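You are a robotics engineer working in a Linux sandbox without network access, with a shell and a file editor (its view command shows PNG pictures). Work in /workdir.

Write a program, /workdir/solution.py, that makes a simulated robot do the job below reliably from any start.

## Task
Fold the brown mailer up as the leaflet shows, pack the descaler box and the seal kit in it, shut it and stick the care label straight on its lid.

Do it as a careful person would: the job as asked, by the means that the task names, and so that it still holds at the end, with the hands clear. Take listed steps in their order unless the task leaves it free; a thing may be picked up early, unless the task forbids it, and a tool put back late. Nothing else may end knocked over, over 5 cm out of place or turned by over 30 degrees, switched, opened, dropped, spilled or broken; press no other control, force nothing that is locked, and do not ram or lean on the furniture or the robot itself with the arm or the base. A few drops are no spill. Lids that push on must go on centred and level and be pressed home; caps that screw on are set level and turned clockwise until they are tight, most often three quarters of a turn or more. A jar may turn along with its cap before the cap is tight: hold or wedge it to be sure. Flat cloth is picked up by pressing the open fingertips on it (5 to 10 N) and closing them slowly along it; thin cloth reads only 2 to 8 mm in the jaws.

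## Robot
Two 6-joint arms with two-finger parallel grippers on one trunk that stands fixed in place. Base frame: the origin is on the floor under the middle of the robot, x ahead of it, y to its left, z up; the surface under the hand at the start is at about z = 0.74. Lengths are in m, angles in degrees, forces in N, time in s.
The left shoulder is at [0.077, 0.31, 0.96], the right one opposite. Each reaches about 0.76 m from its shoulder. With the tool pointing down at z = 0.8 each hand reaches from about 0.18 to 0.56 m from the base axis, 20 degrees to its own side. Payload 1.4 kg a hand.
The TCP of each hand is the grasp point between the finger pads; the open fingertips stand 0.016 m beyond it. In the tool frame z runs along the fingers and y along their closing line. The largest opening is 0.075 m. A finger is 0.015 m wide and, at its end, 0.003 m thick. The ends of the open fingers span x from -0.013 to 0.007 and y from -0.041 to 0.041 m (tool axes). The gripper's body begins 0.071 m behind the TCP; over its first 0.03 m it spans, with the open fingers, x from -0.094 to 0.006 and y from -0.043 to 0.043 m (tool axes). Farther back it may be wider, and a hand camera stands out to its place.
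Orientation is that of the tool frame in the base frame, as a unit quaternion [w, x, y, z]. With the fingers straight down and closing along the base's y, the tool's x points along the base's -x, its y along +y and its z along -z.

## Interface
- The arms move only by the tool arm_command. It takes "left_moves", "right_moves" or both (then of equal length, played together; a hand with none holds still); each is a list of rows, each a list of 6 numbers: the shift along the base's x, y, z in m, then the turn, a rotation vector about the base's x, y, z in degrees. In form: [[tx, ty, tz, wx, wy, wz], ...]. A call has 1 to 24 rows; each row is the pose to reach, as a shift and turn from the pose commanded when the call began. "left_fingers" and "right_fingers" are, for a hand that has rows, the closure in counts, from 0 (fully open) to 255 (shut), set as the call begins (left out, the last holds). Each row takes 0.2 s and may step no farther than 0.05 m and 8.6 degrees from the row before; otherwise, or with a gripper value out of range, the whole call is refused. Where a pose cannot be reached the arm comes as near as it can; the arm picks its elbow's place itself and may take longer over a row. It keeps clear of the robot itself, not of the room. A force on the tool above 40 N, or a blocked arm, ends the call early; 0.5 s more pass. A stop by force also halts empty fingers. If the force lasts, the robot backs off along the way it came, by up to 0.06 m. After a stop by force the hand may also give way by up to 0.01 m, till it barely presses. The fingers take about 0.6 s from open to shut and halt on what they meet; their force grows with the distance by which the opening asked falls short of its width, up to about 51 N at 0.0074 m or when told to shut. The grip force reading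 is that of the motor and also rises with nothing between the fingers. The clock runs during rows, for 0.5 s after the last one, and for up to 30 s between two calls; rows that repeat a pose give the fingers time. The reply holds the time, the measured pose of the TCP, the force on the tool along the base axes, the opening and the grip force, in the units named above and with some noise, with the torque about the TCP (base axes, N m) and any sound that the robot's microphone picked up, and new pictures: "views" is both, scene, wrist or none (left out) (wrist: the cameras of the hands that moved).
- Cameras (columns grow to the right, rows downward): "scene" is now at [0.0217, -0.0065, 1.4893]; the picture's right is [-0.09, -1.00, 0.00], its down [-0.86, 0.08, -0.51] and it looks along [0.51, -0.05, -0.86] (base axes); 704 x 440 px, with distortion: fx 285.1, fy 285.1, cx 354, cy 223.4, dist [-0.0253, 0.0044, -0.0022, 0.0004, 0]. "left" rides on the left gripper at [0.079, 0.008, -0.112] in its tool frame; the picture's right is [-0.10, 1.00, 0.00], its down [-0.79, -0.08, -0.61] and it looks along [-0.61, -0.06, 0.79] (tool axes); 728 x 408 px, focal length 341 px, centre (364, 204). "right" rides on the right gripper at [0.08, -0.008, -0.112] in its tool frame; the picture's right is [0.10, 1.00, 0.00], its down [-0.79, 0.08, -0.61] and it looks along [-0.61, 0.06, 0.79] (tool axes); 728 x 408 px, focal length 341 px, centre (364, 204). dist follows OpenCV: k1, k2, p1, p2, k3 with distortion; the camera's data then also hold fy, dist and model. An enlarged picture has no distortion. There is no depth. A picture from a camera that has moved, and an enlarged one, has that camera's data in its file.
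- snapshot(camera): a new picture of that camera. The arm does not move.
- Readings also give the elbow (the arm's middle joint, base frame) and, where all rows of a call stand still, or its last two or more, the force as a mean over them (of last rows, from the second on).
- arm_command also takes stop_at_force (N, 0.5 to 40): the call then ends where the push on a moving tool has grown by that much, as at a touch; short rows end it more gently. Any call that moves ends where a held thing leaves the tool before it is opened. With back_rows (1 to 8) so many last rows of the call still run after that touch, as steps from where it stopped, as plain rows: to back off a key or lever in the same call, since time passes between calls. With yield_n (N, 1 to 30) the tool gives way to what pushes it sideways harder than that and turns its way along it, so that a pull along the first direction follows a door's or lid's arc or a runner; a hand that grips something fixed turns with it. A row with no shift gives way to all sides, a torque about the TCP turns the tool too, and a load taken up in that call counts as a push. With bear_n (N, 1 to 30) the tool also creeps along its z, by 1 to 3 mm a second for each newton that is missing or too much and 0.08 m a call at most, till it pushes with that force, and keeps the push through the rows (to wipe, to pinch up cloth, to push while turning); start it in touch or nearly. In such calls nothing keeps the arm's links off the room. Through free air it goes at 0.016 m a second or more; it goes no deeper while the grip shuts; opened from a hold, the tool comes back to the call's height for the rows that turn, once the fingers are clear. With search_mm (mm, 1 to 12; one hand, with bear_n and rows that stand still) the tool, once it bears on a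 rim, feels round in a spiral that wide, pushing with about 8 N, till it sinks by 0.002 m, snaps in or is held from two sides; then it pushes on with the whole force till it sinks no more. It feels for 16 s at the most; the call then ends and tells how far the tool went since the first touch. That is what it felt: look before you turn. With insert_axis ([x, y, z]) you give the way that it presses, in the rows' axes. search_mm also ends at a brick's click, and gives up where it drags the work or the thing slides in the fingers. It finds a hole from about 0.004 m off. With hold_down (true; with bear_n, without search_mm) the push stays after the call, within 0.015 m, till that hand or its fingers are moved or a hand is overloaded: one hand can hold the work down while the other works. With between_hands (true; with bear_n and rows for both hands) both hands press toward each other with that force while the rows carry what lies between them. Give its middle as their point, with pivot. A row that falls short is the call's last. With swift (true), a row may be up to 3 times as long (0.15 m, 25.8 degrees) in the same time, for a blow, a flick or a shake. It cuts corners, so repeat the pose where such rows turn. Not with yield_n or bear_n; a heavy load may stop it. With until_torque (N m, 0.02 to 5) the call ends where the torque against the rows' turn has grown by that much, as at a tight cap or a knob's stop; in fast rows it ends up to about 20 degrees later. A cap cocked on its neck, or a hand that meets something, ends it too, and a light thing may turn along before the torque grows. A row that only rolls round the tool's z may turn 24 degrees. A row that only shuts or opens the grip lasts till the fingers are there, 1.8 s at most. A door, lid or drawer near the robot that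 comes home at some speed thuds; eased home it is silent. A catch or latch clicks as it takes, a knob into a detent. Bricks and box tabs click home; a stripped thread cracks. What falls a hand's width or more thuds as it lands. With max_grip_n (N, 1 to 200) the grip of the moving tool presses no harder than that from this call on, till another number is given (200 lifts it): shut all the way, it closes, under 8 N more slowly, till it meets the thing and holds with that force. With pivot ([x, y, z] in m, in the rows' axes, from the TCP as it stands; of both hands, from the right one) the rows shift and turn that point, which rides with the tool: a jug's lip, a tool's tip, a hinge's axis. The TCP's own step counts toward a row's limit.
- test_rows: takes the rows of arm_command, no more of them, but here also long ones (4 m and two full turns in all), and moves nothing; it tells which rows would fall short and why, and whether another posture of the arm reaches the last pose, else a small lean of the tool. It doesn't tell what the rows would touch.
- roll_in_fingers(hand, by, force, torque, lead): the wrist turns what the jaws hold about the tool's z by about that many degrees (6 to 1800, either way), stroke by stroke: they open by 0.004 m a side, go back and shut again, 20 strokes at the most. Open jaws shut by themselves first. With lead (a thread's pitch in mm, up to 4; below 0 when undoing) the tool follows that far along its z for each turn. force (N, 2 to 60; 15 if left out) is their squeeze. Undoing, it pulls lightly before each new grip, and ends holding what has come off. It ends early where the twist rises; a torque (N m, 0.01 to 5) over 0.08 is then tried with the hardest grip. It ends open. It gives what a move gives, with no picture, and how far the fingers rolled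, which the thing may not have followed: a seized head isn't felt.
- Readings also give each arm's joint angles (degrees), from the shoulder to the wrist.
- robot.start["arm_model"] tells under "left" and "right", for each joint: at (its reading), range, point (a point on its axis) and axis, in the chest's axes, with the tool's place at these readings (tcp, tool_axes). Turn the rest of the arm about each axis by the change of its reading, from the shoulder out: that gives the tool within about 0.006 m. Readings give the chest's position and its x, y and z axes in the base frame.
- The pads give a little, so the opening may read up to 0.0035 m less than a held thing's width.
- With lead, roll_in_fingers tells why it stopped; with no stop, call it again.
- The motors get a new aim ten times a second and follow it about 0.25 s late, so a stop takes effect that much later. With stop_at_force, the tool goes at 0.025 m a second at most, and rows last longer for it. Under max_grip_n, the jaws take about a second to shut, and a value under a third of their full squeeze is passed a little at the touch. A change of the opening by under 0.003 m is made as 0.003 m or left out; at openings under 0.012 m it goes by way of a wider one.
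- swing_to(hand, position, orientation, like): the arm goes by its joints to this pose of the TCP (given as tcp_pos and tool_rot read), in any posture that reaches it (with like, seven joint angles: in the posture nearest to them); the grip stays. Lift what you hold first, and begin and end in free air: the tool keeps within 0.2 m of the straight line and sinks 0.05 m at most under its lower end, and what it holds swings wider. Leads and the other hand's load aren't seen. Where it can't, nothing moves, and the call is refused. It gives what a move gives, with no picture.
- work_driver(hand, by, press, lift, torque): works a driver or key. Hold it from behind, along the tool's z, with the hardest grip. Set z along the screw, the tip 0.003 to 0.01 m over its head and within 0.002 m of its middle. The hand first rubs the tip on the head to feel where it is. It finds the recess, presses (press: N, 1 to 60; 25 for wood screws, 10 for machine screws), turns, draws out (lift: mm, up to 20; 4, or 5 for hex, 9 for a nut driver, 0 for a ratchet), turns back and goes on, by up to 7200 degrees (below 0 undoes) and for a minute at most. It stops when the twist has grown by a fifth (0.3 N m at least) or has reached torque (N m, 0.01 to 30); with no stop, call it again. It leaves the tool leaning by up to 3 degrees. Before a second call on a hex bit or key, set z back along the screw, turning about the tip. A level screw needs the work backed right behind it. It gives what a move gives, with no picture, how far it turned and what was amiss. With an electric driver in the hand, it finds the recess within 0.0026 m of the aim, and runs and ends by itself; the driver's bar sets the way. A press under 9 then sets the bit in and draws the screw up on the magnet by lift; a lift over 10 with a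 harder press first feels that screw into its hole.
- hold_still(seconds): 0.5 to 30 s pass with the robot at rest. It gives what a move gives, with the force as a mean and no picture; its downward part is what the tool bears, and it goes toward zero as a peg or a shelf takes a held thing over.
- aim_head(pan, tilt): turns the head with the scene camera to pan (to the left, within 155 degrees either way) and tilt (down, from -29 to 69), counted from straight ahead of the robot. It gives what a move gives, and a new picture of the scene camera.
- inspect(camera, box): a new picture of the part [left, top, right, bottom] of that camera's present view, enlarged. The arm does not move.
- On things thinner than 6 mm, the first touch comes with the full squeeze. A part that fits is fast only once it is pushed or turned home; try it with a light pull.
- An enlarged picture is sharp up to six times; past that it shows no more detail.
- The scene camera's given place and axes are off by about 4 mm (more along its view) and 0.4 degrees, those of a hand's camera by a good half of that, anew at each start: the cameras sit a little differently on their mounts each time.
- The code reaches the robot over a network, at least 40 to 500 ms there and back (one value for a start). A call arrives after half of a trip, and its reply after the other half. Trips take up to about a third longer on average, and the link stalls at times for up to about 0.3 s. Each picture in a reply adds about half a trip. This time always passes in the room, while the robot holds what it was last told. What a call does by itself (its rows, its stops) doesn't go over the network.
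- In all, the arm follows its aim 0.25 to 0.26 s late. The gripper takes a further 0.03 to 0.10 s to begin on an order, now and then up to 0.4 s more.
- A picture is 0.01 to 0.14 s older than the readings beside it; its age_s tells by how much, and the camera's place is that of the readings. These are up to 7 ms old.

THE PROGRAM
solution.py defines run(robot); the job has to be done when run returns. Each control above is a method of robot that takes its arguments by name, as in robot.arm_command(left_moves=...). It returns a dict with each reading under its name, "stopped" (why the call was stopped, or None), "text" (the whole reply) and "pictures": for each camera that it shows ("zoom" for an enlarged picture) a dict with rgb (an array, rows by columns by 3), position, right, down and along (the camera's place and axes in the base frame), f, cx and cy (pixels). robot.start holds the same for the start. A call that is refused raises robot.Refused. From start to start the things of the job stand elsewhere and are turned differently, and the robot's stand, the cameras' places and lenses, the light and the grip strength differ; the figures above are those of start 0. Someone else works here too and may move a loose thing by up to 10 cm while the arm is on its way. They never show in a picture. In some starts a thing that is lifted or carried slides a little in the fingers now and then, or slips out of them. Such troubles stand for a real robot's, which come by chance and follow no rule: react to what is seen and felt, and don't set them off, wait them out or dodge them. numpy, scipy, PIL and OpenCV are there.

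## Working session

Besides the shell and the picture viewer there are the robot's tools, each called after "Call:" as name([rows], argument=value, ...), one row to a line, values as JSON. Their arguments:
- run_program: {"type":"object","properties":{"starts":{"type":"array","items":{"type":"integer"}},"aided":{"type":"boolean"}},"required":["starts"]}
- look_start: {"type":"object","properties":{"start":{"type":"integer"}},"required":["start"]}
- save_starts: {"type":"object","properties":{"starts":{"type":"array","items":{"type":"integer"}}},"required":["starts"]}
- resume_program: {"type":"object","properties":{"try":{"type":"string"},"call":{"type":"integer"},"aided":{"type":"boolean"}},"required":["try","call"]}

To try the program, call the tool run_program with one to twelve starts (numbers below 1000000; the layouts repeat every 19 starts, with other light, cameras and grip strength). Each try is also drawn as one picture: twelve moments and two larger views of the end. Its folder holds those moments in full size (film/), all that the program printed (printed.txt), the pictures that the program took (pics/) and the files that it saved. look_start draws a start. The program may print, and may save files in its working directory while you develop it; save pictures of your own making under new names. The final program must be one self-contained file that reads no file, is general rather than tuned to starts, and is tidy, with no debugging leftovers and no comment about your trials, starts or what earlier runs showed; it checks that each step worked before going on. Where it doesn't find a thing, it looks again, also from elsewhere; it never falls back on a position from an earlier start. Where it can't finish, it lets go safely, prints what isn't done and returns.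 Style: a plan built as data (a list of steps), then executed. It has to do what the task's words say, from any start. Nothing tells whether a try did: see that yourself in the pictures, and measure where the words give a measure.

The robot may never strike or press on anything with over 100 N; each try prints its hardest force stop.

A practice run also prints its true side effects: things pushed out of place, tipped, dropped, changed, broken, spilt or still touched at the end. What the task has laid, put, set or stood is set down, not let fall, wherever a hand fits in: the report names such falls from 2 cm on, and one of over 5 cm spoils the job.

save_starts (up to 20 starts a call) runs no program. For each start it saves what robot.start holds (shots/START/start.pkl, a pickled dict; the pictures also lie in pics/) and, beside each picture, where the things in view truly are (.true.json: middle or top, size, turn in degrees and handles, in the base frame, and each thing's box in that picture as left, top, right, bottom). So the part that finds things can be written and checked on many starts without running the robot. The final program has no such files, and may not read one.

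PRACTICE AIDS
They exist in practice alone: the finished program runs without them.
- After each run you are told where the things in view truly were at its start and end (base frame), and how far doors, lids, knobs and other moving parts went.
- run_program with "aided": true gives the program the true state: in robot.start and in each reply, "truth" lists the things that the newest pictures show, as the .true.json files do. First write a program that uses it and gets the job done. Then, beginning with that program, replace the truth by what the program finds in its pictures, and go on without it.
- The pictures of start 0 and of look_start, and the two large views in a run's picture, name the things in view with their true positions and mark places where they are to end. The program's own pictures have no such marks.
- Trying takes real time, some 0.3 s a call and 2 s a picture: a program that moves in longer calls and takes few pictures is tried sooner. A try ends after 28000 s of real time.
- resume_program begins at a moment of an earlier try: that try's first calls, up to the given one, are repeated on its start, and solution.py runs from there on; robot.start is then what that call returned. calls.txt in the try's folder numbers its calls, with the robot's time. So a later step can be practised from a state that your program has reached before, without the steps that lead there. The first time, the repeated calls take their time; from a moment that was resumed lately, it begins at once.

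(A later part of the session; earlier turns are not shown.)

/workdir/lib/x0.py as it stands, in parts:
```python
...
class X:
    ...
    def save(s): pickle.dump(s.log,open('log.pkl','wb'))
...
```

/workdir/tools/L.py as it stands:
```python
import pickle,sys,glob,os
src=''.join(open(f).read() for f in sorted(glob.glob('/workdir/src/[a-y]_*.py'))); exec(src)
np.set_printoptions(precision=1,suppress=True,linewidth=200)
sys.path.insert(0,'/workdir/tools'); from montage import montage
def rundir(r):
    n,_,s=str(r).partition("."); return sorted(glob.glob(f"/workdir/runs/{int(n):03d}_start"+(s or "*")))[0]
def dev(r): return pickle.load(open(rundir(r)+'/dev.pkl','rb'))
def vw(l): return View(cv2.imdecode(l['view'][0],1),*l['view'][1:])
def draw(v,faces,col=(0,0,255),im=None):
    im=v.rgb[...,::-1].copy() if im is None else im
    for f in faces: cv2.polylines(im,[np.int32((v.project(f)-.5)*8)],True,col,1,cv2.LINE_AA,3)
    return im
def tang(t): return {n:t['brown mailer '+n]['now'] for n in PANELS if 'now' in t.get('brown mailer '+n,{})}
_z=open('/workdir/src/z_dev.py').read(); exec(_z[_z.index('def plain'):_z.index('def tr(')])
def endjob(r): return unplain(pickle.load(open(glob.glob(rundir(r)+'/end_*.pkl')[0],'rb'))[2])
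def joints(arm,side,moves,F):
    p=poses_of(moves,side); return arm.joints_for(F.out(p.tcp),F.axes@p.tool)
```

View /workdir/runs/099_start1010/film.png

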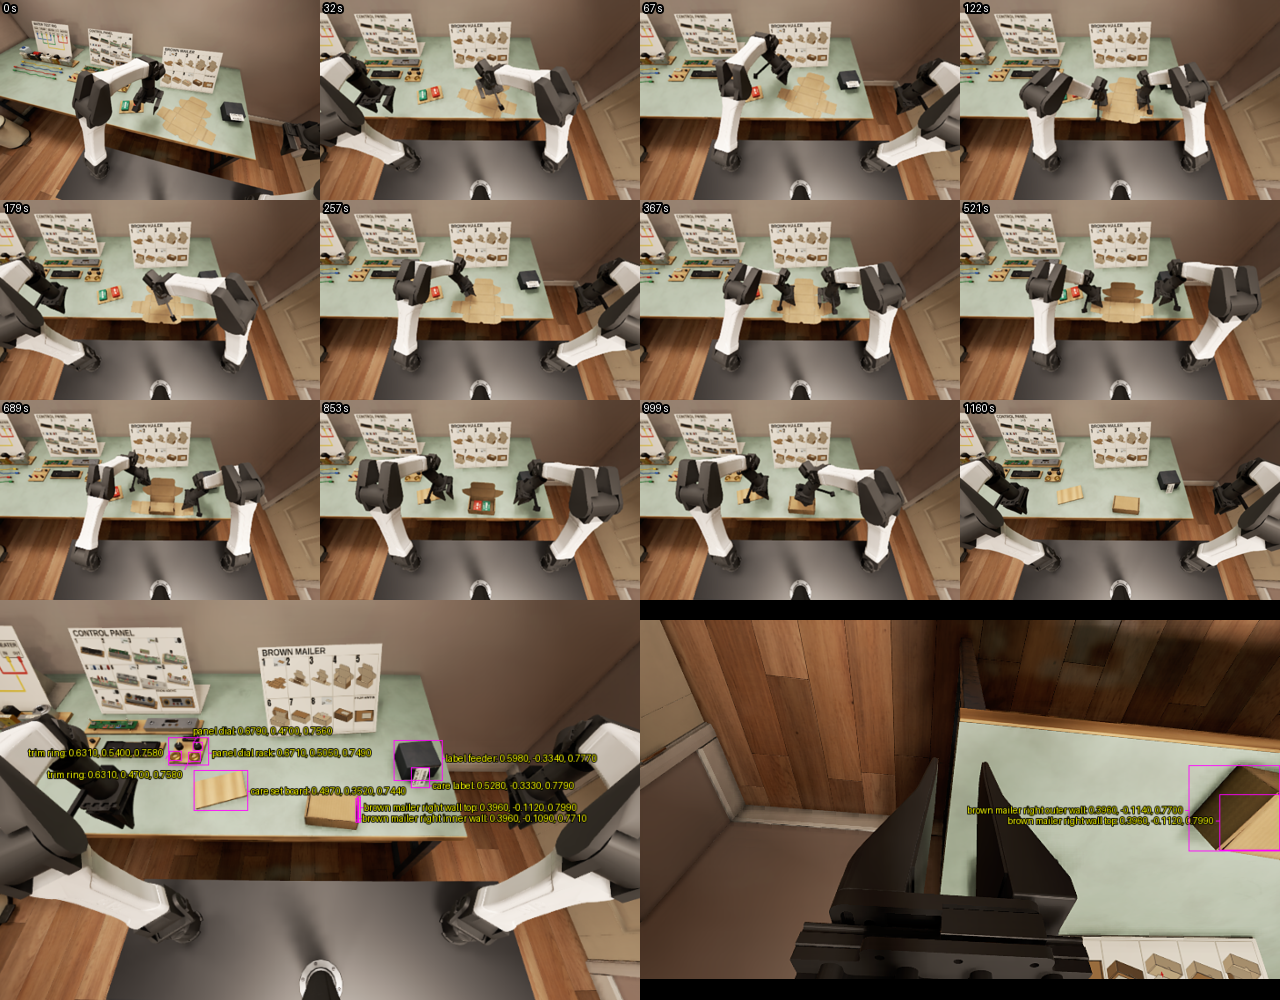

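```bash
cd /workdir; tail -50 runs/099_start1010/calls.txt | cut -c1-200 | tr '\n' ';'; echo; ls runs/099_start1010/pics | tail -16; cat tools/vl.py
```

```text
418 1053.2 s arm_command;419 1053.3 s snapshot;420 1054.4 s arm_command;421 1056.3 s arm_command;422 1058.8 s arm_command;423 1060.2 s arm_command;424 1063.7 s arm_command;425 1063.9 s snapshot;426 1068.0 s arm_command;427 1071.9 s arm_command;428 1072.8 s arm_command;429 1074.7 s arm_command;430 1077.0 s arm_command;431 1078.9 s arm_command;432 1079.1 s test_rows;433 1081.0 s arm_command;434 1082.2 s arm_command;435 1084.7 s arm_command;436 1087.5 s arm_command;437 1090.5 s arm_command;438 1096.0 s arm_command;439 1099.1 s arm_command;440 1099.3 s inspect;441 1100.2 s inspect;442 1101.8 s arm_command;443 1103.9 s arm_command;444 1105.4 s arm_command;445 1107.5 s arm_command;446 1109.2 s arm_command;447 1112.5 s arm_command;448 1112.7 s inspect;449 1119.6 s arm_command;450 1124.9 s arm_command;451 1126.7 s arm_command;452 1128.3 s arm_command;453 1130.8 s arm_command;454 1133.1 s arm_command;455 1133.3 s inspect;456 1137.4 s arm_command;457 1141.3 s arm_command;458 1144.1 s arm_command;459 1145.2 s arm_command;460 1145.4 s inspect;461 1146.2 s inspect;462 1147.8 s arm_command;463 1150.0 s arm_command;464 1151.5 s arm_command;465 1153.6 s arm_command;466 1156.5 s arm_command;467 1159.8 s arm_command;
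475_right.json
475_right.png
481_right.json
481_right.png
496_zoom.json
496_zoom.png
497_zoom.json
497_zoom.png
505_zoom.json
505_zoom.png
512_zoom.json
512_zoom.png
517_zoom.json
517_zoom.png
518_zoom.json
518_zoom.png
# vl.py run call [call...]  (negative = from the end); raw with r suffix
exec(open('/workdir/tools/L.py').read())
D=dev(sys.argv[1]); ims=[]; names=[]
for a in sys.argv[2:]:
    raw=a.endswith('r'); k=int(a.rstrip('r')); l=D['looks'][k] if k<0 else [l for l in D['looks'] if l['call']==k][0]; v=vw(l)
    ims.append(draw(v,[] if raw else mailer_faces(Frame(*l['out'][0]),l['out'][1]))); names.append(l['call'])
montage(ims,2,'/workdir/scratch/m.png',1.0,names)
```

```bash
cd /workdir; ls runs/099_start1010/pics | tail -26 | grep png; python3 -c "
from PIL import Image
import glob
fs=sorted(glob.glob('runs/099_start1010/pics/*.png'))[-11:-5]
ims=[Image.open(f).convert('RGB') for f in fs]
W=Image.new('RGB',(1456,408*3))
for i,im in enumerate(ims):
    im.thumbnail((728,408)); W.paste(im,((i%2)*728,(i//2)*408))
W.save('scratch/m.png'); print(fs)"
```

```text
434_zoom.png
444_zoom.png
456_zoom.png
459_zoom.png
470_zoom.png
475_right.png
481_right.png
496_zoom.png
497_zoom.png
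505_zoom.png
512_zoom.png
517_zoom.png
518_zoom.png
['runs/099_start1010/pics/456_zoom.png', 'runs/099_start1010/pics/459_zoom.png', 'runs/099_start1010/pics/470_zoom.png', 'runs/099_start1010/pics/475_right.png', 'runs/099_start1010/pics/481_right.png', 'runs/099_start1010/pics/496_zoom.png']
```

View /workdir/scratch/m.png

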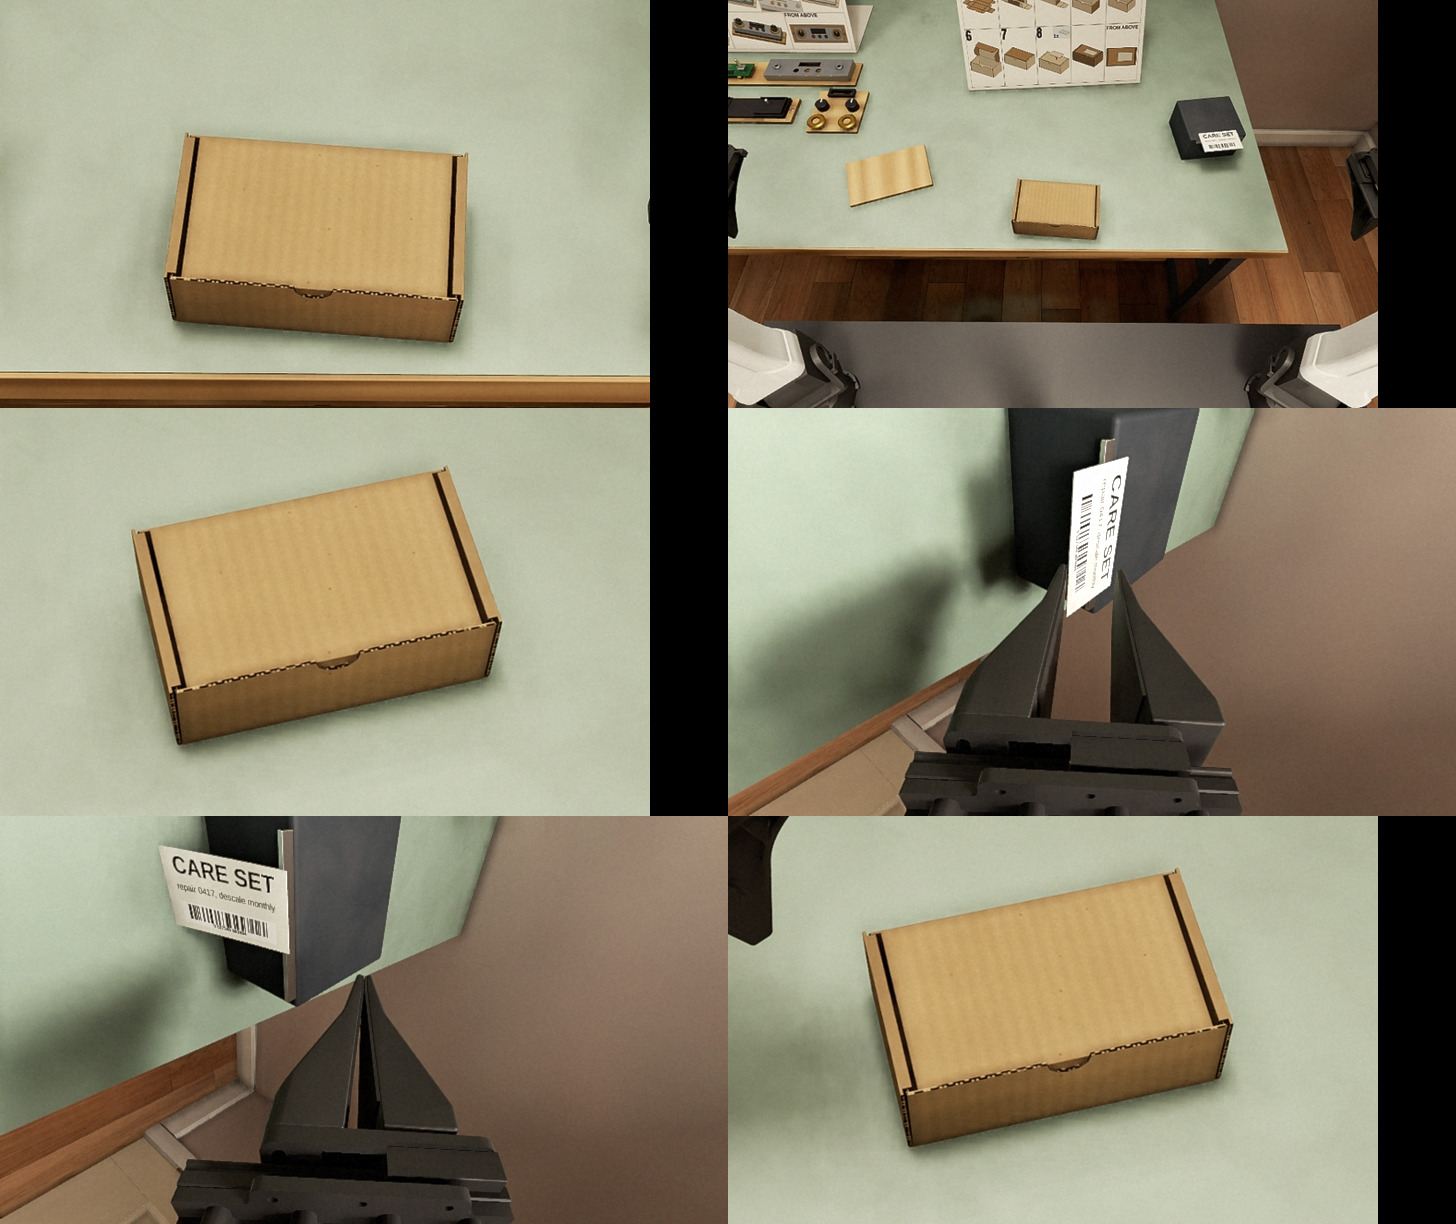

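View /workdir/runs/099_start1011/film.png

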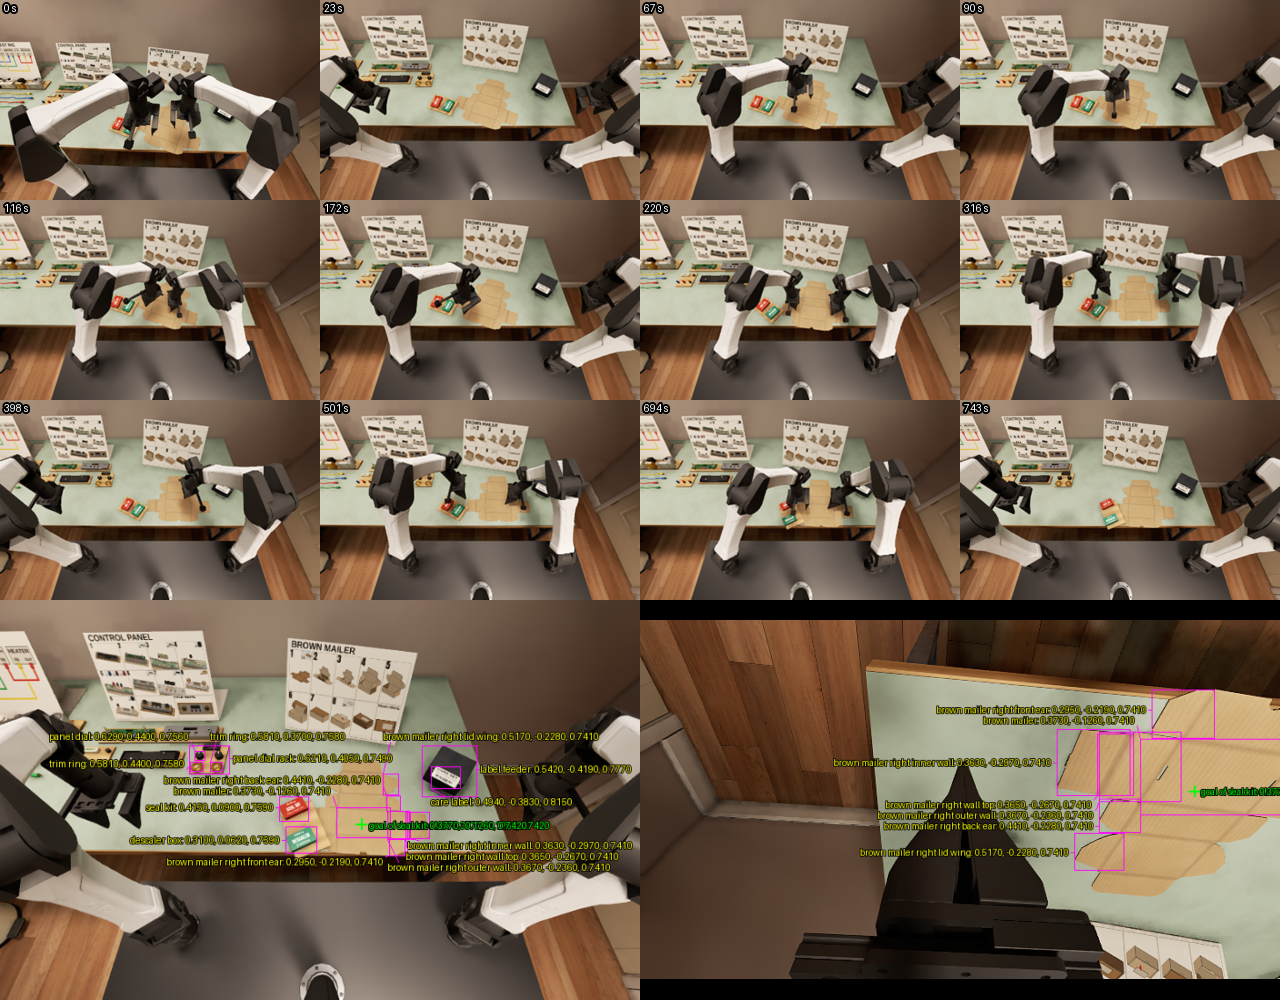

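```bash
cd /workdir; cat src/f_room.py; cat mk.sh
```

```text
# ---------------------------------------------------------------- room to work

MAP_X, MAP_Y, CELL = np.arange(100, 900, 4), np.arange(-700, 700, 4), 4
TRUNK_FRONT, TRUNK_TOP = 172, 105
GRIPPER = FINGERTIP + vec(*[(x, way * half, -back) for way in (1, -1) for x, half, back in (
    (0, 3, 0), (-20, 6, 16), (-45, 14, 46), (-75, 21, 64), (7, 23, 71), (-94, 43, 80), (-45, 43, 87), (7, 43, 87),
    (-94, 43, 117), (7, 43, 117), (58, 25, 107), (100, 25, 107), (100, 25, 150))])
BLANK_RIM = np.vstack([edge_blends([BLANK], 9)[0] @ BLANK, BLANK])
LID_UP_RIM = BLANK_RIM[BLANK_RIM[:, 1] < 50]
TRAY_RIM = grid(np.linspace(-81, 81, 7), [-47, 47], [0])
Poses = namedtuple("Poses", "tcp tool force point")
Stage = namedtuple("Stage", "rim poses")


def signed_distance(mask):
    """Distance to a region of the map, below zero inside it."""
    return CELL * (distance_transform_edt(~mask) - distance_transform_edt(mask))


def strain(margins):
    """Grows steeply as margins, in mm, run out."""
    margins = np.asarray(margins)
    return np.where(margins > 0, np.exp(-np.abs(margins) / 8), 1 - margins / 4).sum()


def poses_of(moves, side):
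    """The waypoints of one hand in these moves."""
    ways = [way for each in moves for way in each.ways.get(side, []) if isinstance(way, Way)]
    at, tool, force, point = map(np.array, zip(*(for_hand(way, side) for way in ways)))
    return Poses(at - apply(tool, point), tool, force, point)


class Room:
    """Where the table ends and where things stand on it."""

    def __init__(self, view, table, mailer, goods, label):
        seen, cells = hues(view, table), grid(MAP_X, MAP_Y, [0])

        def on_map(mask):
            return np.uint8(view.sample(np.float32(mask), view.project(cells)) > .5).reshape(len(MAP_X), len(MAP_Y))

        def near(frame, half_length, half_width):
            return (np.abs(frame.into(cells)[:, :2]) < (half_length, half_width)).all(1).reshape(bare.shape)

        bare = on_map(bare_table(seen))
        top = np.maximum.accumulate(outline(bare)) > 0
        self.to_edge = signed_distance(~top)
        things = (self.to_edge > 8) & (bare == 0) & (cv2.dilate(on_map(cover(view, mailer)), np.ones((3, 3))) == 0)
        things = cv2.morphologyEx(np.uint8(things), cv2.MORPH_OPEN, np.ones((3, 3))) > 0
        if label:
            things |= near(label, LABEL.length / 2, LABEL.width / 2)
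        low = np.any([near(frame, 70, 60) for frame in goods] + [np.zeros_like(things)], 0)
        self.to_board, self.to_tall_things = signed_distance(things & low), signed_distance(things & ~low)
        self.board_shift = np.zeros(3)

    def with_board_shifted(self, shift):
        room = copy(self)
        room.board_shift = shift
        return room

    @staticmethod
    def read(distances, points):
        cells = (points[..., :2] - (MAP_X[0], MAP_Y[0])) / CELL
        return map_coordinates(distances, np.moveaxis(cells, -1, 0), order=1, mode="nearest")

    def to_things(self, points):
        return np.minimum(self.read(self.to_tall_things, points), self.read(self.to_board, points - self.board_shift))

    def on_table(self, points):
        return self.read(self.to_edge, points) > 3

    def hand_margins(self, arm, poses, frame):
        """What these poses leave to the joints' limits, the trunk, low things and tall things."""
        tcp, tool = frame.out(poses.tcp), frame.axes @ poses.tool
        joints = arm.joints_for(tcp, tool)
        # The robot keeps clear of its trunk by where the hand is sent to, so the first newtons of each push have to fit in.
        force = poses.force * FULL_PUSH / np.maximum(np.linalg.norm(poses.force, axis=1, keepdims=True), FULL_PUSH)
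        sent = arm.forward(joints + arm.give(joints, force @ frame.axes.T, poses.point))
        body, read_body = (at[:, None] + GRIPPER @ axes.transpose(0, 2, 1) for at, axes in ((tcp, tool), sent))
        read_body = np.where(np.isnan(read_body), body, read_body)
        body[:, :2] += apply(tool, poses.point - FINGERTIP)[:, None]
        height = body[..., 2]
        return vec(arm.margin(joints).min(),
                   np.maximum(read_body[..., 0] - TRUNK_FRONT, read_body[..., 2] - TRUNK_TOP).min(),
                   np.maximum(self.to_things(body) - 6, height - 30).min(),
                   np.maximum(self.read(self.to_tall_things, body) - 8, height - 80).min())

    def front_overhang(self, frame):
        """How far the front wall's edge stands out over the table's, where it is lifted."""
        return -self.read(self.to_edge, frame.out([FRONT_FLAP.pad(0, 0).at]))[0]

    def mailer_margins(self, rim, frame):
        overhang = self.front_overhang(frame)
        return vec(self.to_things(frame.out(rim)).min() - 8,
                   self.read(self.to_edge, frame.out(vec((-205, -25, 0), (205, -25, 0), (-80, -46, 0), (80, -46, 0)))).min(),
                   max(-overhang - 6, overhang - 8))

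    def hand_strain(self, arms, moves, frame, reaching_for_a_thing=False):
        sides = {side for each in moves for side in each.ways}
        return sum(strain(self.hand_margins(arms[side], poses_of(moves, side), frame)[:2 if reaching_for_a_thing else 4])
                   for side in sides)

    def work_strain(self, arms, stages, frame):
        """The strain of the next stage of the work, and a little of the later ones', for which the mailer can be moved again."""
        strains = [strain(self.mailer_margins(rim, frame)) + sum(strain(self.hand_margins(arms[side], poses[side], frame)) for side in HAND)
                   for rim, poses in stages]
        return strains[0] + np.log1p(strains[1:]).sum() / 2

    def work_place(self, arms, stages, now):
        """Where the mailer should lie for these stages of the work, and the strain that is left there."""
        def score(pose):
            return -self.work_strain(arms, stages, Frame(*pose)) - now.gap_to(Frame(*pose)) / 500

        seeds = sorted(grid([345, 375, 405], np.arange(-120, 81, 40), [-100, -90, -80]), key=score)[-3:]
        place = Frame(*max((climb(score, seed, (2, 3, 1)) for seed in [now.pose, *seeds]), key=lambda found: found[1])[0])
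        return place, self.work_strain(arms, stages, place)

    def edge_to_shove(self, arms, board, blank, stages):
        """The board's edge to push on where the board lies on the blank or crowds these stages of the work, else None."""
        def strain_after(edge):
            shift = -SHOVE * edge.axes @ X
            rim = board.out(grid(np.linspace(-.5, .5, 5) * BOARD.length, np.linspace(-.5, .5, 3) * BOARD.width, [0])) + shift
            return (self.with_board_shifted(shift).work_place(arms, stages, blank)[1] + self.best_shove(arms, edge)[0]
                    + strain([self.read(self.to_tall_things, rim).min(), self.read(self.to_edge, rim).min()]))

        ways = sorted(ways_off_blank(board, blank), key=lambda way: way[1])
        if ways[0][1] > 9:
            return ways[0][0]
        now = self.work_place(arms, stages, blank)[1]
        strains = {edge: strain_after(edge) for edge, distance in ways if distance < SHOVE and now > 1.8}
        return min((edge for edge in strains if strains[edge] < now - .8), key=strains.get, default=None)

    def best_pin(self, arms, side, blank, force):
        """The way of pressing on the flat blank that leaves a hand the most room; in the frame AHEAD."""
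        spots = [spot for spot in blank.out(grid([-110, -35, 35, 110], [0], [0]).tolist() + [(0, 140, 0)]) if self.read(self.to_edge, spot[None]) > 20]
        pins = [pin_down(side, AHEAD.into(spot) * (side, 1, 1), lean, force) for spot in spots for lean in (0, -22)]
        return min(pins, key=lambda moves: self.hand_strain(arms, moves, AHEAD))

    def best_shove(self, arms, edge, height=2):
        shoves = [shove_board(tilt, height) for tilt in (0, 8, -12)]
        return min(((self.hand_strain(arms, moves, edge, True), moves) for moves in shoves), key=lambda each: each[0])

    def slide_path(self, rim, start, goal):
        """Poses close together along which the mailer slides past the things on the table."""
        first, last = (frame.shifted(*BLANK_MIDDLE[:2]).pose for frame in (start, goal))
        shares, knots = np.linspace(0, 1, 25), np.linspace(0, 1, 5)

        def along(vias, end):
            return np.column_stack([np.interp(shares, knots, column) for column in np.vstack([first, vias.reshape(3, 3), end]).T])

        def score(vias, end):
            poses = along(vias, end)
            rims = poses[:, None] * (1, 1, 0) + (rim - BLANK_MIDDLE) @ turn(Z, poses[:, 2]).transpose(0, 2, 1)
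            strains = [strain([things, edge - 70]) for things, edge in
                       zip(self.to_things(rims).min(1), self.read(self.to_edge, poses))]
            steps = np.linalg.norm(np.diff(poses, axis=0) * (1, 1, 2), axis=1)
            return -steps @ (1 + np.convolve(strains, (1, 1), "valid")) - steps @ steps / 20

        turning = wrap(last[2] - first[2])
        ends = [vec(*last[:2], first[2] + each) for each in (turning, turning - 360 * np.sign(turning)) if abs(each) < 260]
        vias, _, end = max(((*climb(lambda vias: score(vias, end), np.linspace(first, end, 5)[1:4].ravel(), (3, 3, 2) * 3), end)
                            for end in ends), key=lambda found: found[1])
        return [Frame(*pose).shifted(*-BLANK_MIDDLE[:2]) for pose in along(vias, end)]

    def best_stroke(self, arms, path, flat):
        """The way of dragging the mailer along a path that leaves the hands the most room."""
        def stroke_strain(spots, leans):
            tracks = np.array([frame.out(spots) for frame in path])
            margins = [(tracks[:, 1, 1] - tracks[:, 0, 1]).min() - 150, self.read(self.to_edge, tracks).min() - 10]
            moves = dragging(path, spots, leans, tilt)
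            hands = [self.hand_margins(arms[side], poses_of(moves, side), AHEAD) for side in HAND]
            return strain(np.concatenate([margins, *hands])) - sum(leans) / 500 - np.ptp(tracks[len(path) // 2, :, 1]) / 1000

        pairs = ((110, 0), (-110, 0)), ((0, -70), (0, 160)), ((110, -10), (-50, 140)), ((-110, -10), (50, 140))
        pairs, tilt = (pairs, 10) if flat else ([((126, 0), (-126, 0))], 30)
        choices = [(vec((*pair[way], 2.5), (*pair[1 - way], 2.5)), leans) for pair in pairs for way in (0, 1)
                   for leans in ((0, 0), (0, -22), (-22, 0), (-22, -22))]
        return dragging(path, *min(choices, key=lambda choice: stroke_strain(*choice)), tilt)

    def free_spot(self, arms, mailer, lean):
        """A bare place left of the mailer where goods can be set down and taken again by a hand that leans well over."""
        def spot_strain(spot):
            rim = spot.out(grid([-45, 0, 45], [-45, 0, 45], [0]))
            margins = self.to_things(rim).min(), self.read(self.to_edge, rim).min(), -mailer.into(rim)[:, 0].max() - 130
            return strain(margins) + self.hand_strain(arms, take_goods(LEFT, 0, lean) + take_goods(LEFT, 0, -33), spot)

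        return min((Frame(x, y, -90) for x, y in grid(np.arange(280, 560, 20), np.arange(60, 460, 20))), key=spot_strain)

    def label_grip_and_place(self, arms, label, now):
        """The grip on the label and the place of the shut mailer that leave the hands the most room."""
        def peel_strain(grip):
            moves = grip.approach(FEEDER.height * Z) + grip.peel(FEEDER.height * Z)
            return self.hand_strain(arms, moves, label, True) + grip.slope / 40 + abs(grip.swing) / 200

        def best_place(grip):
            moves = grip.lay(LABEL_ON_LID) + press_label(LEFT, LABEL_ON_LID)
            poses = {side: poses_of(moves, side) for side in HAND}

            def score(pose):
                goal = Frame(*pose)
                rim = goal.out(TRAY_RIM)
                margins = [self.hand_margins(arms[side], poses[side], goal) for side in HAND]
                margins.append([self.to_things(rim).min() - 10, self.read(self.to_edge, rim).min() - 10])
                return -strain(np.concatenate(margins)) - self.hand_strain(arms, carrying(now, goal), now) - now.gap_to(goal) / 500

            pose, top = climb(score, now.pose + (25, 0, 20), (4, 4, 2))
            return top - peel_strain(grip), grip, Frame(*pose)

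        grips = sorted((LabelGrip(swing, slope) for swing in (-15, 0, 15, 28) for slope in (35, 40, 46)), key=peel_strain)
        return max(map(best_place, grips[:4]), key=lambda found: found[0])[1:]


def board_under(goods):
    first, second = (frame.origin for frame in goods)
    return Frame(*(first + second)[:2] / 2, heading(second - first))


def ways_off_blank(board, blank):
    """Yields each edge of the board, and how far the board has to be pushed by it to be clear of the blank."""
    for quarter, (length, width) in enumerate([BOARD[:2], BOARD[1::-1]] * 2):
        edge = board.shifted(0, 0, 90 * quarter).shifted(length / 2, 0)
        rim = edge.into(blank.out(BLANK_RIM))
        yield edge, 7 - rim[np.abs(rim[:, 1]) < width / 2 + 3, 0].min(initial=7)


def dragging(path, spots, leans, tilt):
    """Both hands press on spots of the blank and drag it along a path; in the frame AHEAD."""
    stages = {}
    for side, spot, lean in zip(HAND, spots, leans):
        tool = aim(0, tilt, lean)
        track = np.array([AHEAD.into(frame.out(spot)) for frame in path]) * (side, 1, 1)
        track += (track - track[0]) * (.05 + 3 / max(np.linalg.norm(track[-1] - track[0]), 6))
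        steps = np.gradient(track, axis=0)
        pulls = 3 * steps / max(np.linalg.norm(steps, axis=1).mean(), 10 / len(track)) - 4 * Z
        stages[side] = ([Way(track[0] + 90 * Z, tool)], [Way(track[0] + 6 * Z, tool)], [Way(track[0], tool), Way(track[0], tool, -4 * Z)],
                        [Way(at, tool, pull) for at, pull in zip(track, pulls)] + [Way(track[-1], tool, -Z), 30],
                        [Way(track[-1] + (60, 0, 110), aim(0, 22, lean))])
    return [Move({side: stages[side][k] for side in HAND}, 0, step) for k, step in enumerate((25, 25, 3, 8, 25))]


#!/bin/bash
# mk.sh [resume.pkl] [from] [until] [experiment.py]  -> development solution.py
cd /workdir; cat src/[a-y]_*.py src/z_dev.py > solution.py
python3 - "$1" "$2" "$3" >> solution.py <<'P'
import sys; print(f"RESUME, FROM, UNTIL, PAD = {sys.argv[1]!r}, {sys.argv[2]!r}, {sys.argv[3]!r}, {__import__("os").environ.get("PAD", 0)}")
P
[ -n "$4" ] && cat "$4" >> solution.py
python3 -c "exec(open('/workdir/solution.py').read())"
```

```bash
cd /workdir; ls runs/099_start1011/pics | grep png | head -40 | tr '\n' ' '; sed -n 40,100p runs/099_start1011/calls.txt | tr '\n' ';'
```

```text
000_left.png 000_right.png 000_scene.png 004_scene.png 005_zoom.png 006_zoom.png 007_zoom.png 011_zoom.png 012_zoom.png 015_right.png 018_right.png 021_right.png 024_right.png 032_zoom.png 035_left.png 038_left.png 041_left.png 044_left.png 054_zoom.png 072_zoom.png 073_zoom.png 091_zoom.png 092_zoom.png 104_zoom.png 114_zoom.png 118_zoom.png 119_zoom.png 130_zoom.png 133_zoom.png 134_zoom.png 145_zoom.png 155_zoom.png 159_zoom.png 160_zoom.png 162_right.png 165_right.png 167_right.png 169_right.png 173_right.png 175_right.png 40 107.8 s arm_command;41 108.7 s arm_command;42 108.9 s test_rows;43 111.9 s arm_command;44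 116.5 s arm_command;45 117.8 s arm_command;46 119.5 s arm_command;47 123.7 s arm_command;48 125.4 s arm_command;49 125.7 s test_rows;50 128.6 s arm_command;51 132.8 s arm_command;52 137.2 s arm_command;53 137.5 s inspect;54 142.1 s inspect;55 146.8 s arm_command;56 147.8 s arm_command;57 148.0 s test_rows;58 151.2 s arm_command;59 155.8 s arm_command;60 156.8 s arm_command;61 158.3 s arm_command;62 162.7 s arm_command;63 164.5 s arm_command;64 164.7 s test_rows;65 167.7 s arm_command;66 171.8 s arm_command;67 176.2 s arm_command;68 176.4 s inspect;69 181.1 s inspect;70 193.9 s arm_command;71 197.8 s arm_command;72 199.2 s arm_command;73 200.8 s arm_command;74 202.6 s arm_command;75 208.2 s arm_command;76 210.5 s arm_command;77 212.3 s arm_command;78 212.6 s inspect;79 215.5 s arm_command;80 217.4 s arm_command;81 218.4 s arm_command;82 220.0 s arm_command;83 221.6 s arm_command;84 227.4 s arm_command;85 229.8 s arm_command;86 231.6 s arm_command;87 231.8 s inspect;88 234.9 s arm_command;89 238.7 s arm_command;90 239.0 s inspect;91 243.1 s inspect;92 253.7 s arm_command;93 258.1 s arm_command;94 259.1 s arm_command;95 260.7 s arm_command;96 262.3 s arm_command;97 267.9 s arm_command;98 270.3 s arm_command;99 272.0 s arm_command;100 272.3 s inspect;
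```

```bash
cd /workdir; cat > tools/mp.py <<'E'
# mp.py run_dir n n n ... -> montage of the program's own pictures
import sys,glob
from PIL import Image, ImageDraw
d=glob.glob(f'/workdir/runs/*{sys.argv[1]}')[-1]
fs=[glob.glob(f'{d}/pics/{int(n):03d}_*.png')[0] for n in sys.argv[2:]]
W=Image.new('RGB',(1456,440*((len(fs)+1)//2)))
for i,f in enumerate(fs):
    im=Image.open(f).convert('RGB'); im.thumbnail((728,440)); ImageDraw.Draw(im).text((4,4),f[-14:],fill='yellow'); W.paste(im,((i%2)*728,(i//2)*440))
W.save('/workdir/scratch/m.png')
E
python3 tools/mp.py 099_start1011 54 73 92 119
```

```text
(no output)
```

View /workdir/scratch/m.png

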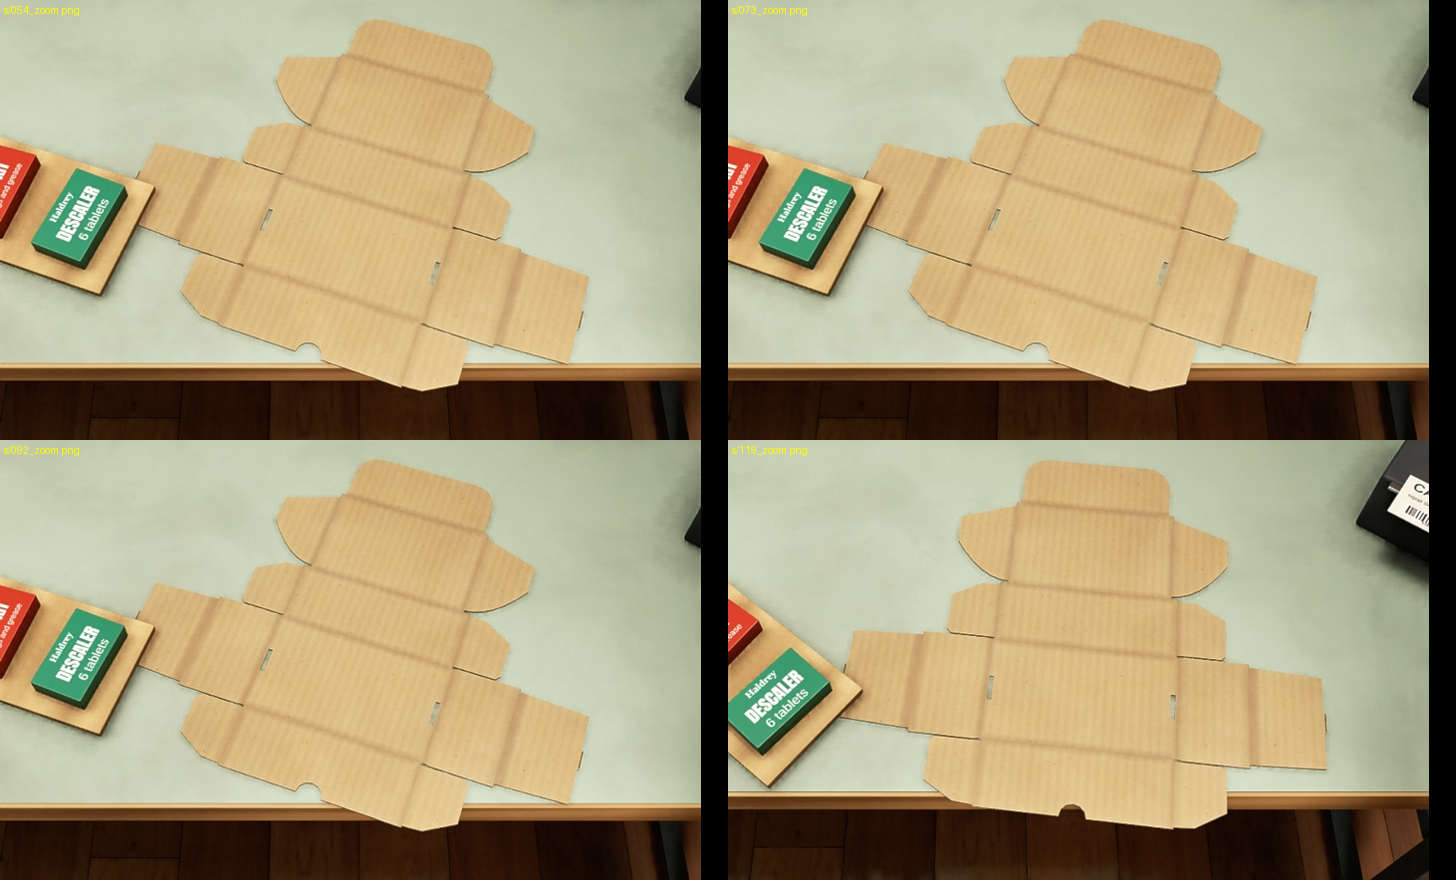

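```bash
cd /workdir; ls runs/099_start1011/film; cat src/z_dev.py
```

```text
00_0s.png
01_23s.png
02_67s.png
03_90s.png
04_116s.png
05_172s.png
06_220s.png
07_316s.png
08_398s.png
09_501s.png
10_694s.png
11_743s.png
# ---- development harness
import pickle, time, traceback, os
np.set_printoptions(precision=1, suppress=True, linewidth=200)
SHORT = lambda n: ''.join(w[0] for w in n.split()) if ' ' in n else n
DEV = dict(calls=0, looks=[], t0=time.time(), log=[], step='')
def T(rig): return {t['name']: t for t in rig.reply_any.get('truth') or []} if hasattr(rig, 'reply_any') else {}
_call = Rig.call
def call(self, name, **k):
    DEV['calls'] += 1; r = _call(self, name, **k); self.reply_any = {'truth': r.get('truth')} if name != 'test_rows' else getattr(self, 'reply_any', {})
    extra = name != 'test_rows' and [l for l in r.get('text', '').split('\n') if re.search('heard|short|reach|meet|leant|stopped in', l)]
    if name == 'test_rows' and 'would fall short' in r['text']: print(' (eased)', end='')
    if extra: print('   !', DEV['calls'], ' / '.join(extra)[:230])
    DEV['log'].append((DEV['calls'], DEV['step'], name, {a: b for a, b in k.items() if 'moves' not in a}, {a: b for a, b in r.items() if a not in ('pictures',)}, {s: self.arms[s].true_pose(self.read_joints(s)) for s in HAND}, {s: self.arms[s].true_pose(self.joints[s]) for s in HAND}))
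    for t in r.get('truth') or []:
        if 'centre' in t and not t['name'].startswith('brown mailer ') and t['name'] in ('brown mailer', 'seal kit', 'descaler box', 'care label', 'care set board', 'label feeder'):
            c = np.array(t['centre']) * 1000; o = DEV.setdefault('where', {}).get(t['name']); DEV['where'][t['name']] = c; DEV.setdefault('first', {}).setdefault(t['name'], c); DEV.setdefault('last', {})[t['name']] = t
            near = min(np.linalg.norm(self.reading(s)[0] + TABLE_TOP - c) for s in HAND)
            if o is not None and np.linalg.norm(c - o) > 8 and (t['name'] in ('care set board', 'label feeder') or near > 40) and not ('slide' in DEV['step'] and t['name'] == 'brown mailer' and name == 'arm_command' and len(k) > 3): DEV.setdefault('moved', []).append(f"#{DEV['calls']} {t['name']} {(c - o).round()} near {near:.0f} in {DEV['step']}")
    DEV.setdefault('angles', {}).update(true_angles(T(self)))
    return r
Rig.call = call
def true_angles(t):
    a = {n: t['brown mailer ' + n] for n in PANELS if 'brown mailer ' + n in t}
    return {n: v['now'] for n, v in a.items() if 'now' in v}
_fm = find_mailer
def find_mailer(view, table, on_table, balls, frame, expected, loose, locked):
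    t0 = time.time(); out = _fm(view, table, on_table, balls, frame, expected, loose, locked); t = T(DEV['job'].rig); ta = DEV.get('angles', {}); m = t.get('brown mailer')
    e = vec(*(out[0].origin[:2] - np.array(m['centre'][:2]) * 1000), wrap(out[0].yaw - m['yaw'])) if m else None
    print(f"  #{DEV['calls']} {out[0].pose} e{e} s{out[2]:.2f}", ' '.join(f"{SHORT(n)}={out[1].get(n, 0):.0f}/{ta.get(n, np.nan):.0f}" for n in PANELS if n in loose or abs(ta.get(n, out[1].get(n, 0)) - out[1].get(n, 0)) > (13 if 'inner' in n or 'top' in n else 6)))
    DEV['looks'].append(dict(call=DEV['calls'], step=DEV['step'], view=tuple(view), table=table, frame=frame.pose, expected=expected, former=dict(DEV['job'].angles), loose=loose, locked=set(locked), truth=t, out=(out[0].pose, out[1], out[2])))
    return out
_Room = Room.__init__
def room_init(self, view, table, mailer, goods, label):
    goods = list(goods); _Room(self, view, table, mailer, goods, label)
    DEV.setdefault('rooms', []).append(dict(view=tuple(view), table=table, frame=DEV['job'].frame.pose, goods=[g.pose for g in goods], label=label and label.pose, truth=T(DEV['job'].rig)))
Room.__init__ = room_init
_wp = Room.work_place
def work_place(self, arms, stages, now):
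    g, least = _wp(self, arms, stages, now); print('  goal', g.pose, self.mailer_margins(stages[0].rim, g).round(), *(self.hand_margins(arms[s], stages[0].poses[s], g).round() for s in HAND), f'{least:.2f} now {self.work_strain(arms, stages, now):.2f}'); return g, least
def spy(cls, name, show):
    f = getattr(cls, name)
    def g(self, *a):
        r = f(self, *a); print(' ', name, show(r, *a)); return r
    setattr(cls, name, g)
spy(Job, 'lies_in_tray', lambda r, n: r); spy(Job, 'peel_label', lambda r, g, l: (r, tuple(g), l.pose))
_hoa = Rig.height_over_aim
def hoa(self, side):
    r = _hoa(self, side)
    if self.state(side, AHEAD)[0][2] > 40: print(f' h{r:.1f}', end='')
    return r
Rig.height_over_aim = hoa
spy(Room, 'edge_to_shove', lambda r, *a: r and r.pose)
_rl = refind_label
def refind_label(view, frame, height, doubt):
    r = _rl(view, frame, height, doubt)
    if doubt != .1 or height != FEEDER.height: print('  label', frame.into(r.frame.origin), round(wrap(r.frame.yaw - frame.yaw), 1), round(r.bottom), round(r.share, 2))
    return r
Room.work_place = work_place
_sight = Arm.sight
def sight(self, view, joints, faces):
    before = self.true_pose(joints)[0]; b = self.true_view(view, joints); ok = _sight(self, view, joints, faces)
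    if ok: s = self.sightings[-1]; a = self.true_view(view, joints); d = lambda v: np.linalg.norm(s.place + s.axes @ v.axes.T @ (before - v.place) - before); print(f' cal {d(b):.1f}>{d(a):.1f}', end='')
    else: print(' cal X', end='')
    return ok
Arm.sight = sight
_touch = Arm.touch
def touch(self, joints):
    low = lambda: (lambda p: (p[0] + (FINGERTIP + BLADE) @ p[1].T)[:, 2].min())(self.true_pose(joints)); a = low(); _touch(self, joints); print(f' touch {a:.1f}>{low():.1f}', end='')
Arm.touch = touch
def plain(o):
    if isinstance(o, tuple) and hasattr(o, '_fields'): return ('NT', type(o).__name__, [plain(v) for v in o])
    if isinstance(o, (list, tuple)): return type(o)(plain(v) for v in o)
    if isinstance(o, dict): return {k: plain(v) for k, v in o.items()}
    if type(o).__name__ in ('Job', 'Rig', 'Arm', 'Room', 'Frame'): return ('OB', type(o).__name__, {k: plain(v) for k, v in o.__dict__.items() if k not in ('robot', 'reply')})
    return o
def unplain(o):
    if isinstance(o, tuple) and len(o) == 3 and isinstance(o[0], str) and o[0] == 'NT': return globals()[o[1]](*map(unplain, o[2]))
    if isinstance(o, tuple) and len(o) == 3 and isinstance(o[0], str) and o[0] == 'OB': c = globals()[o[1]]; x = c.__new__(c); x.__dict__.update(unplain(o[2])); return x
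    if isinstance(o, (list, tuple)): return type(o)(unplain(v) for v in o)
    if isinstance(o, dict): return {k: unplain(v) for k, v in o.items()}
    return o
def tr(job, *names):
    t = T(job.rig); return ' '.join(f"{n[:4]} {job.frame.into(np.array(t[n]['centre']) * 1000 - TABLE_TOP).round()} y{wrap(t[n]['yaw'] - job.frame.yaw):.0f} t{t[n]['tilt']}" for n in names or ('seal kit', 'descaler box', 'care label') if n in t)
def keep(job, tag, side=None, names=()):
    v = job.hand_view(side) if side else job.close_up(job.frame, job.angles); a = job.rig.arms[side or 1]
    pickle.dump(dict(view=tuple(v), truth=T(job.rig), frame=job.frame.pose, table=job.table, pose=a.true_pose(job.rig.read_joints(side or 1))), open(f'k_{tag}.pkl', 'wb'))
    print(' #', DEV['calls'], tag, tr(job, *names), 'w', round(job.rig.opening(-1), 1), round(job.rig.opening(1), 1))
def stepwise(job, moves, frame=None, tag=None, every=0):
    frame = frame or job.frame; n = 0
    for m in moves:
        (side, ways), = m.ways.items()
        for k, w in enumerate(ways):
            job.rig.play([m._replace(ways={side: [w]}, wait=m.wait * (k == len(ways) - 1))], frame); n += 1
            if every and n % every == 0: keep(job, f'{tag}{n}'); keep(job, f'{tag}{n}h', side)
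_bo = Job.back_off
def back_off(self): DEV.setdefault('retries', []).append(f"{DEV['calls']} {DEV['step']}"); _bo(self)
Job.back_off = back_off
def dump(job, tag): pickle.dump((DEV['step'], DEV['calls'], plain(job)), open(f"{tag}_{DEV['calls']}.pkl", 'wb'))
def steps(job, first, last):
    for s in PLAN[[first in s.task for s in PLAN].index(True):[last in s.task for s in PLAN].index(True) + 1]:
        DEV['step'] = s.task; print(s.task); s.action(job, *s.arguments)
def run(robot):
    first = 0
    if RESUME:
        task, DEV['calls'], job = pickle.load(open('/workdir/runs/' + RESUME, 'rb')); job = unplain(job); job.rig.robot, job.rig.reply = robot, robot.start
        first = [s.task for s in PLAN].index(FROM or task) + (not FROM)
        job.__dict__ = {**Job(robot).__dict__, **job.__dict__}; job.rig.__dict__ = {**Rig(robot).__dict__, **job.rig.__dict__}
    else: job = Job(robot)
    DEV['job'] = job; end = 'DONE'
    try:
        if 'experiment' in globals(): experiment(job); return
        for n, step in list(enumerate(PLAN))[first:]:
            DEV['step'] = step.task; print(f'\n[{n}] {step.task}', end=''); job.attempt(step)
            pickle.dump((step.task, DEV['calls'], plain(job)), open(f"s{n:02d}_{DEV['calls']}.pkl", 'wb'))
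            if UNTIL and UNTIL in step.task: break
    except Trouble as e: end = f'TROUBLE in [{n}] {DEV["step"]}: {e}' if 'experiment' not in globals() else f'TROUBLE {e}'
    except Exception: end = 'CRASH ' + traceback.format_exc()[-700:]
    finally:
        pickle.dump((DEV['step'], DEV['calls'], plain(job)), open(f"end_{DEV['calls']}.pkl", 'wb'))
        for l in DEV['looks'] + DEV.get('rooms', []): l['view'] = (cv2.imencode('.png', l['view'][0])[1],) + l['view'][1:]
        pickle.dump({k: DEV.get(k) for k in ('looks', 'rooms', 'log')}, open('dev.pkl', 'wb'))
        print('MOVED', *DEV.get('moved', []), sep='\n  ')
        L = DEV.get('last', {}); summary = ''
        if 'brown mailer' in L:
            m = L['brown mailer']; F = Frame(*np.array(m['centre'][:2]) * 1000, m['yaw'])
            summary = f'box {F.pose} ' + ' '.join(f"{n[:4]} {F.into(np.array(L[n]['centre']) * 1000 - TABLE_TOP).round()} y{wrap(L[n]['yaw'] - F.yaw):.0f} t{L[n]['tilt']}" for n in ('seal kit', 'descaler box', 'care label') if n in L)
            summary += ' ' + ' '.join(f'{SHORT(n)}={v:.0f}' for n, v in DEV['angles'].items() if abs(v - 90) > 3.5 and abs(v) > 2)
        print('\n' + '=' * PAD + '\n', end, 'calls', DEV['calls'], 'real', round(time.time() - DEV['t0']), 'sim', job.rig.reply['t'], 'clicks', job.rig.clicks, 'retries', DEV.get('retries', []), summary)
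```

```bash
cd /workdir; python3 -c "
from PIL import Image
ims=[Image.open(f'runs/099_start1011/film/{n}.png').convert('RGB') for n in ('04_116s','05_172s')]
print(ims[0].size)
W=Image.new('RGB',(1400,600))
for i,im in enumerate(ims):
    w,h=im.size; W.paste(im.crop((int(.3*w),int(.3*h),int(.62*w),int(.73*h))).resize((700,600),Image.LANCZOS),(i*700,0))
W.save('scratch/m.png')"; PAD=1900 ./mk.sh "" "" "slide the blank"; grep -n "BOARD\b" src/a_geometry.py src/d_vision.py | head
```

```text
(640, 400)
src/d_vision.py:7:GOODS, BOARD = Block(78, 48, 18), Block(170, 110, 8)
```

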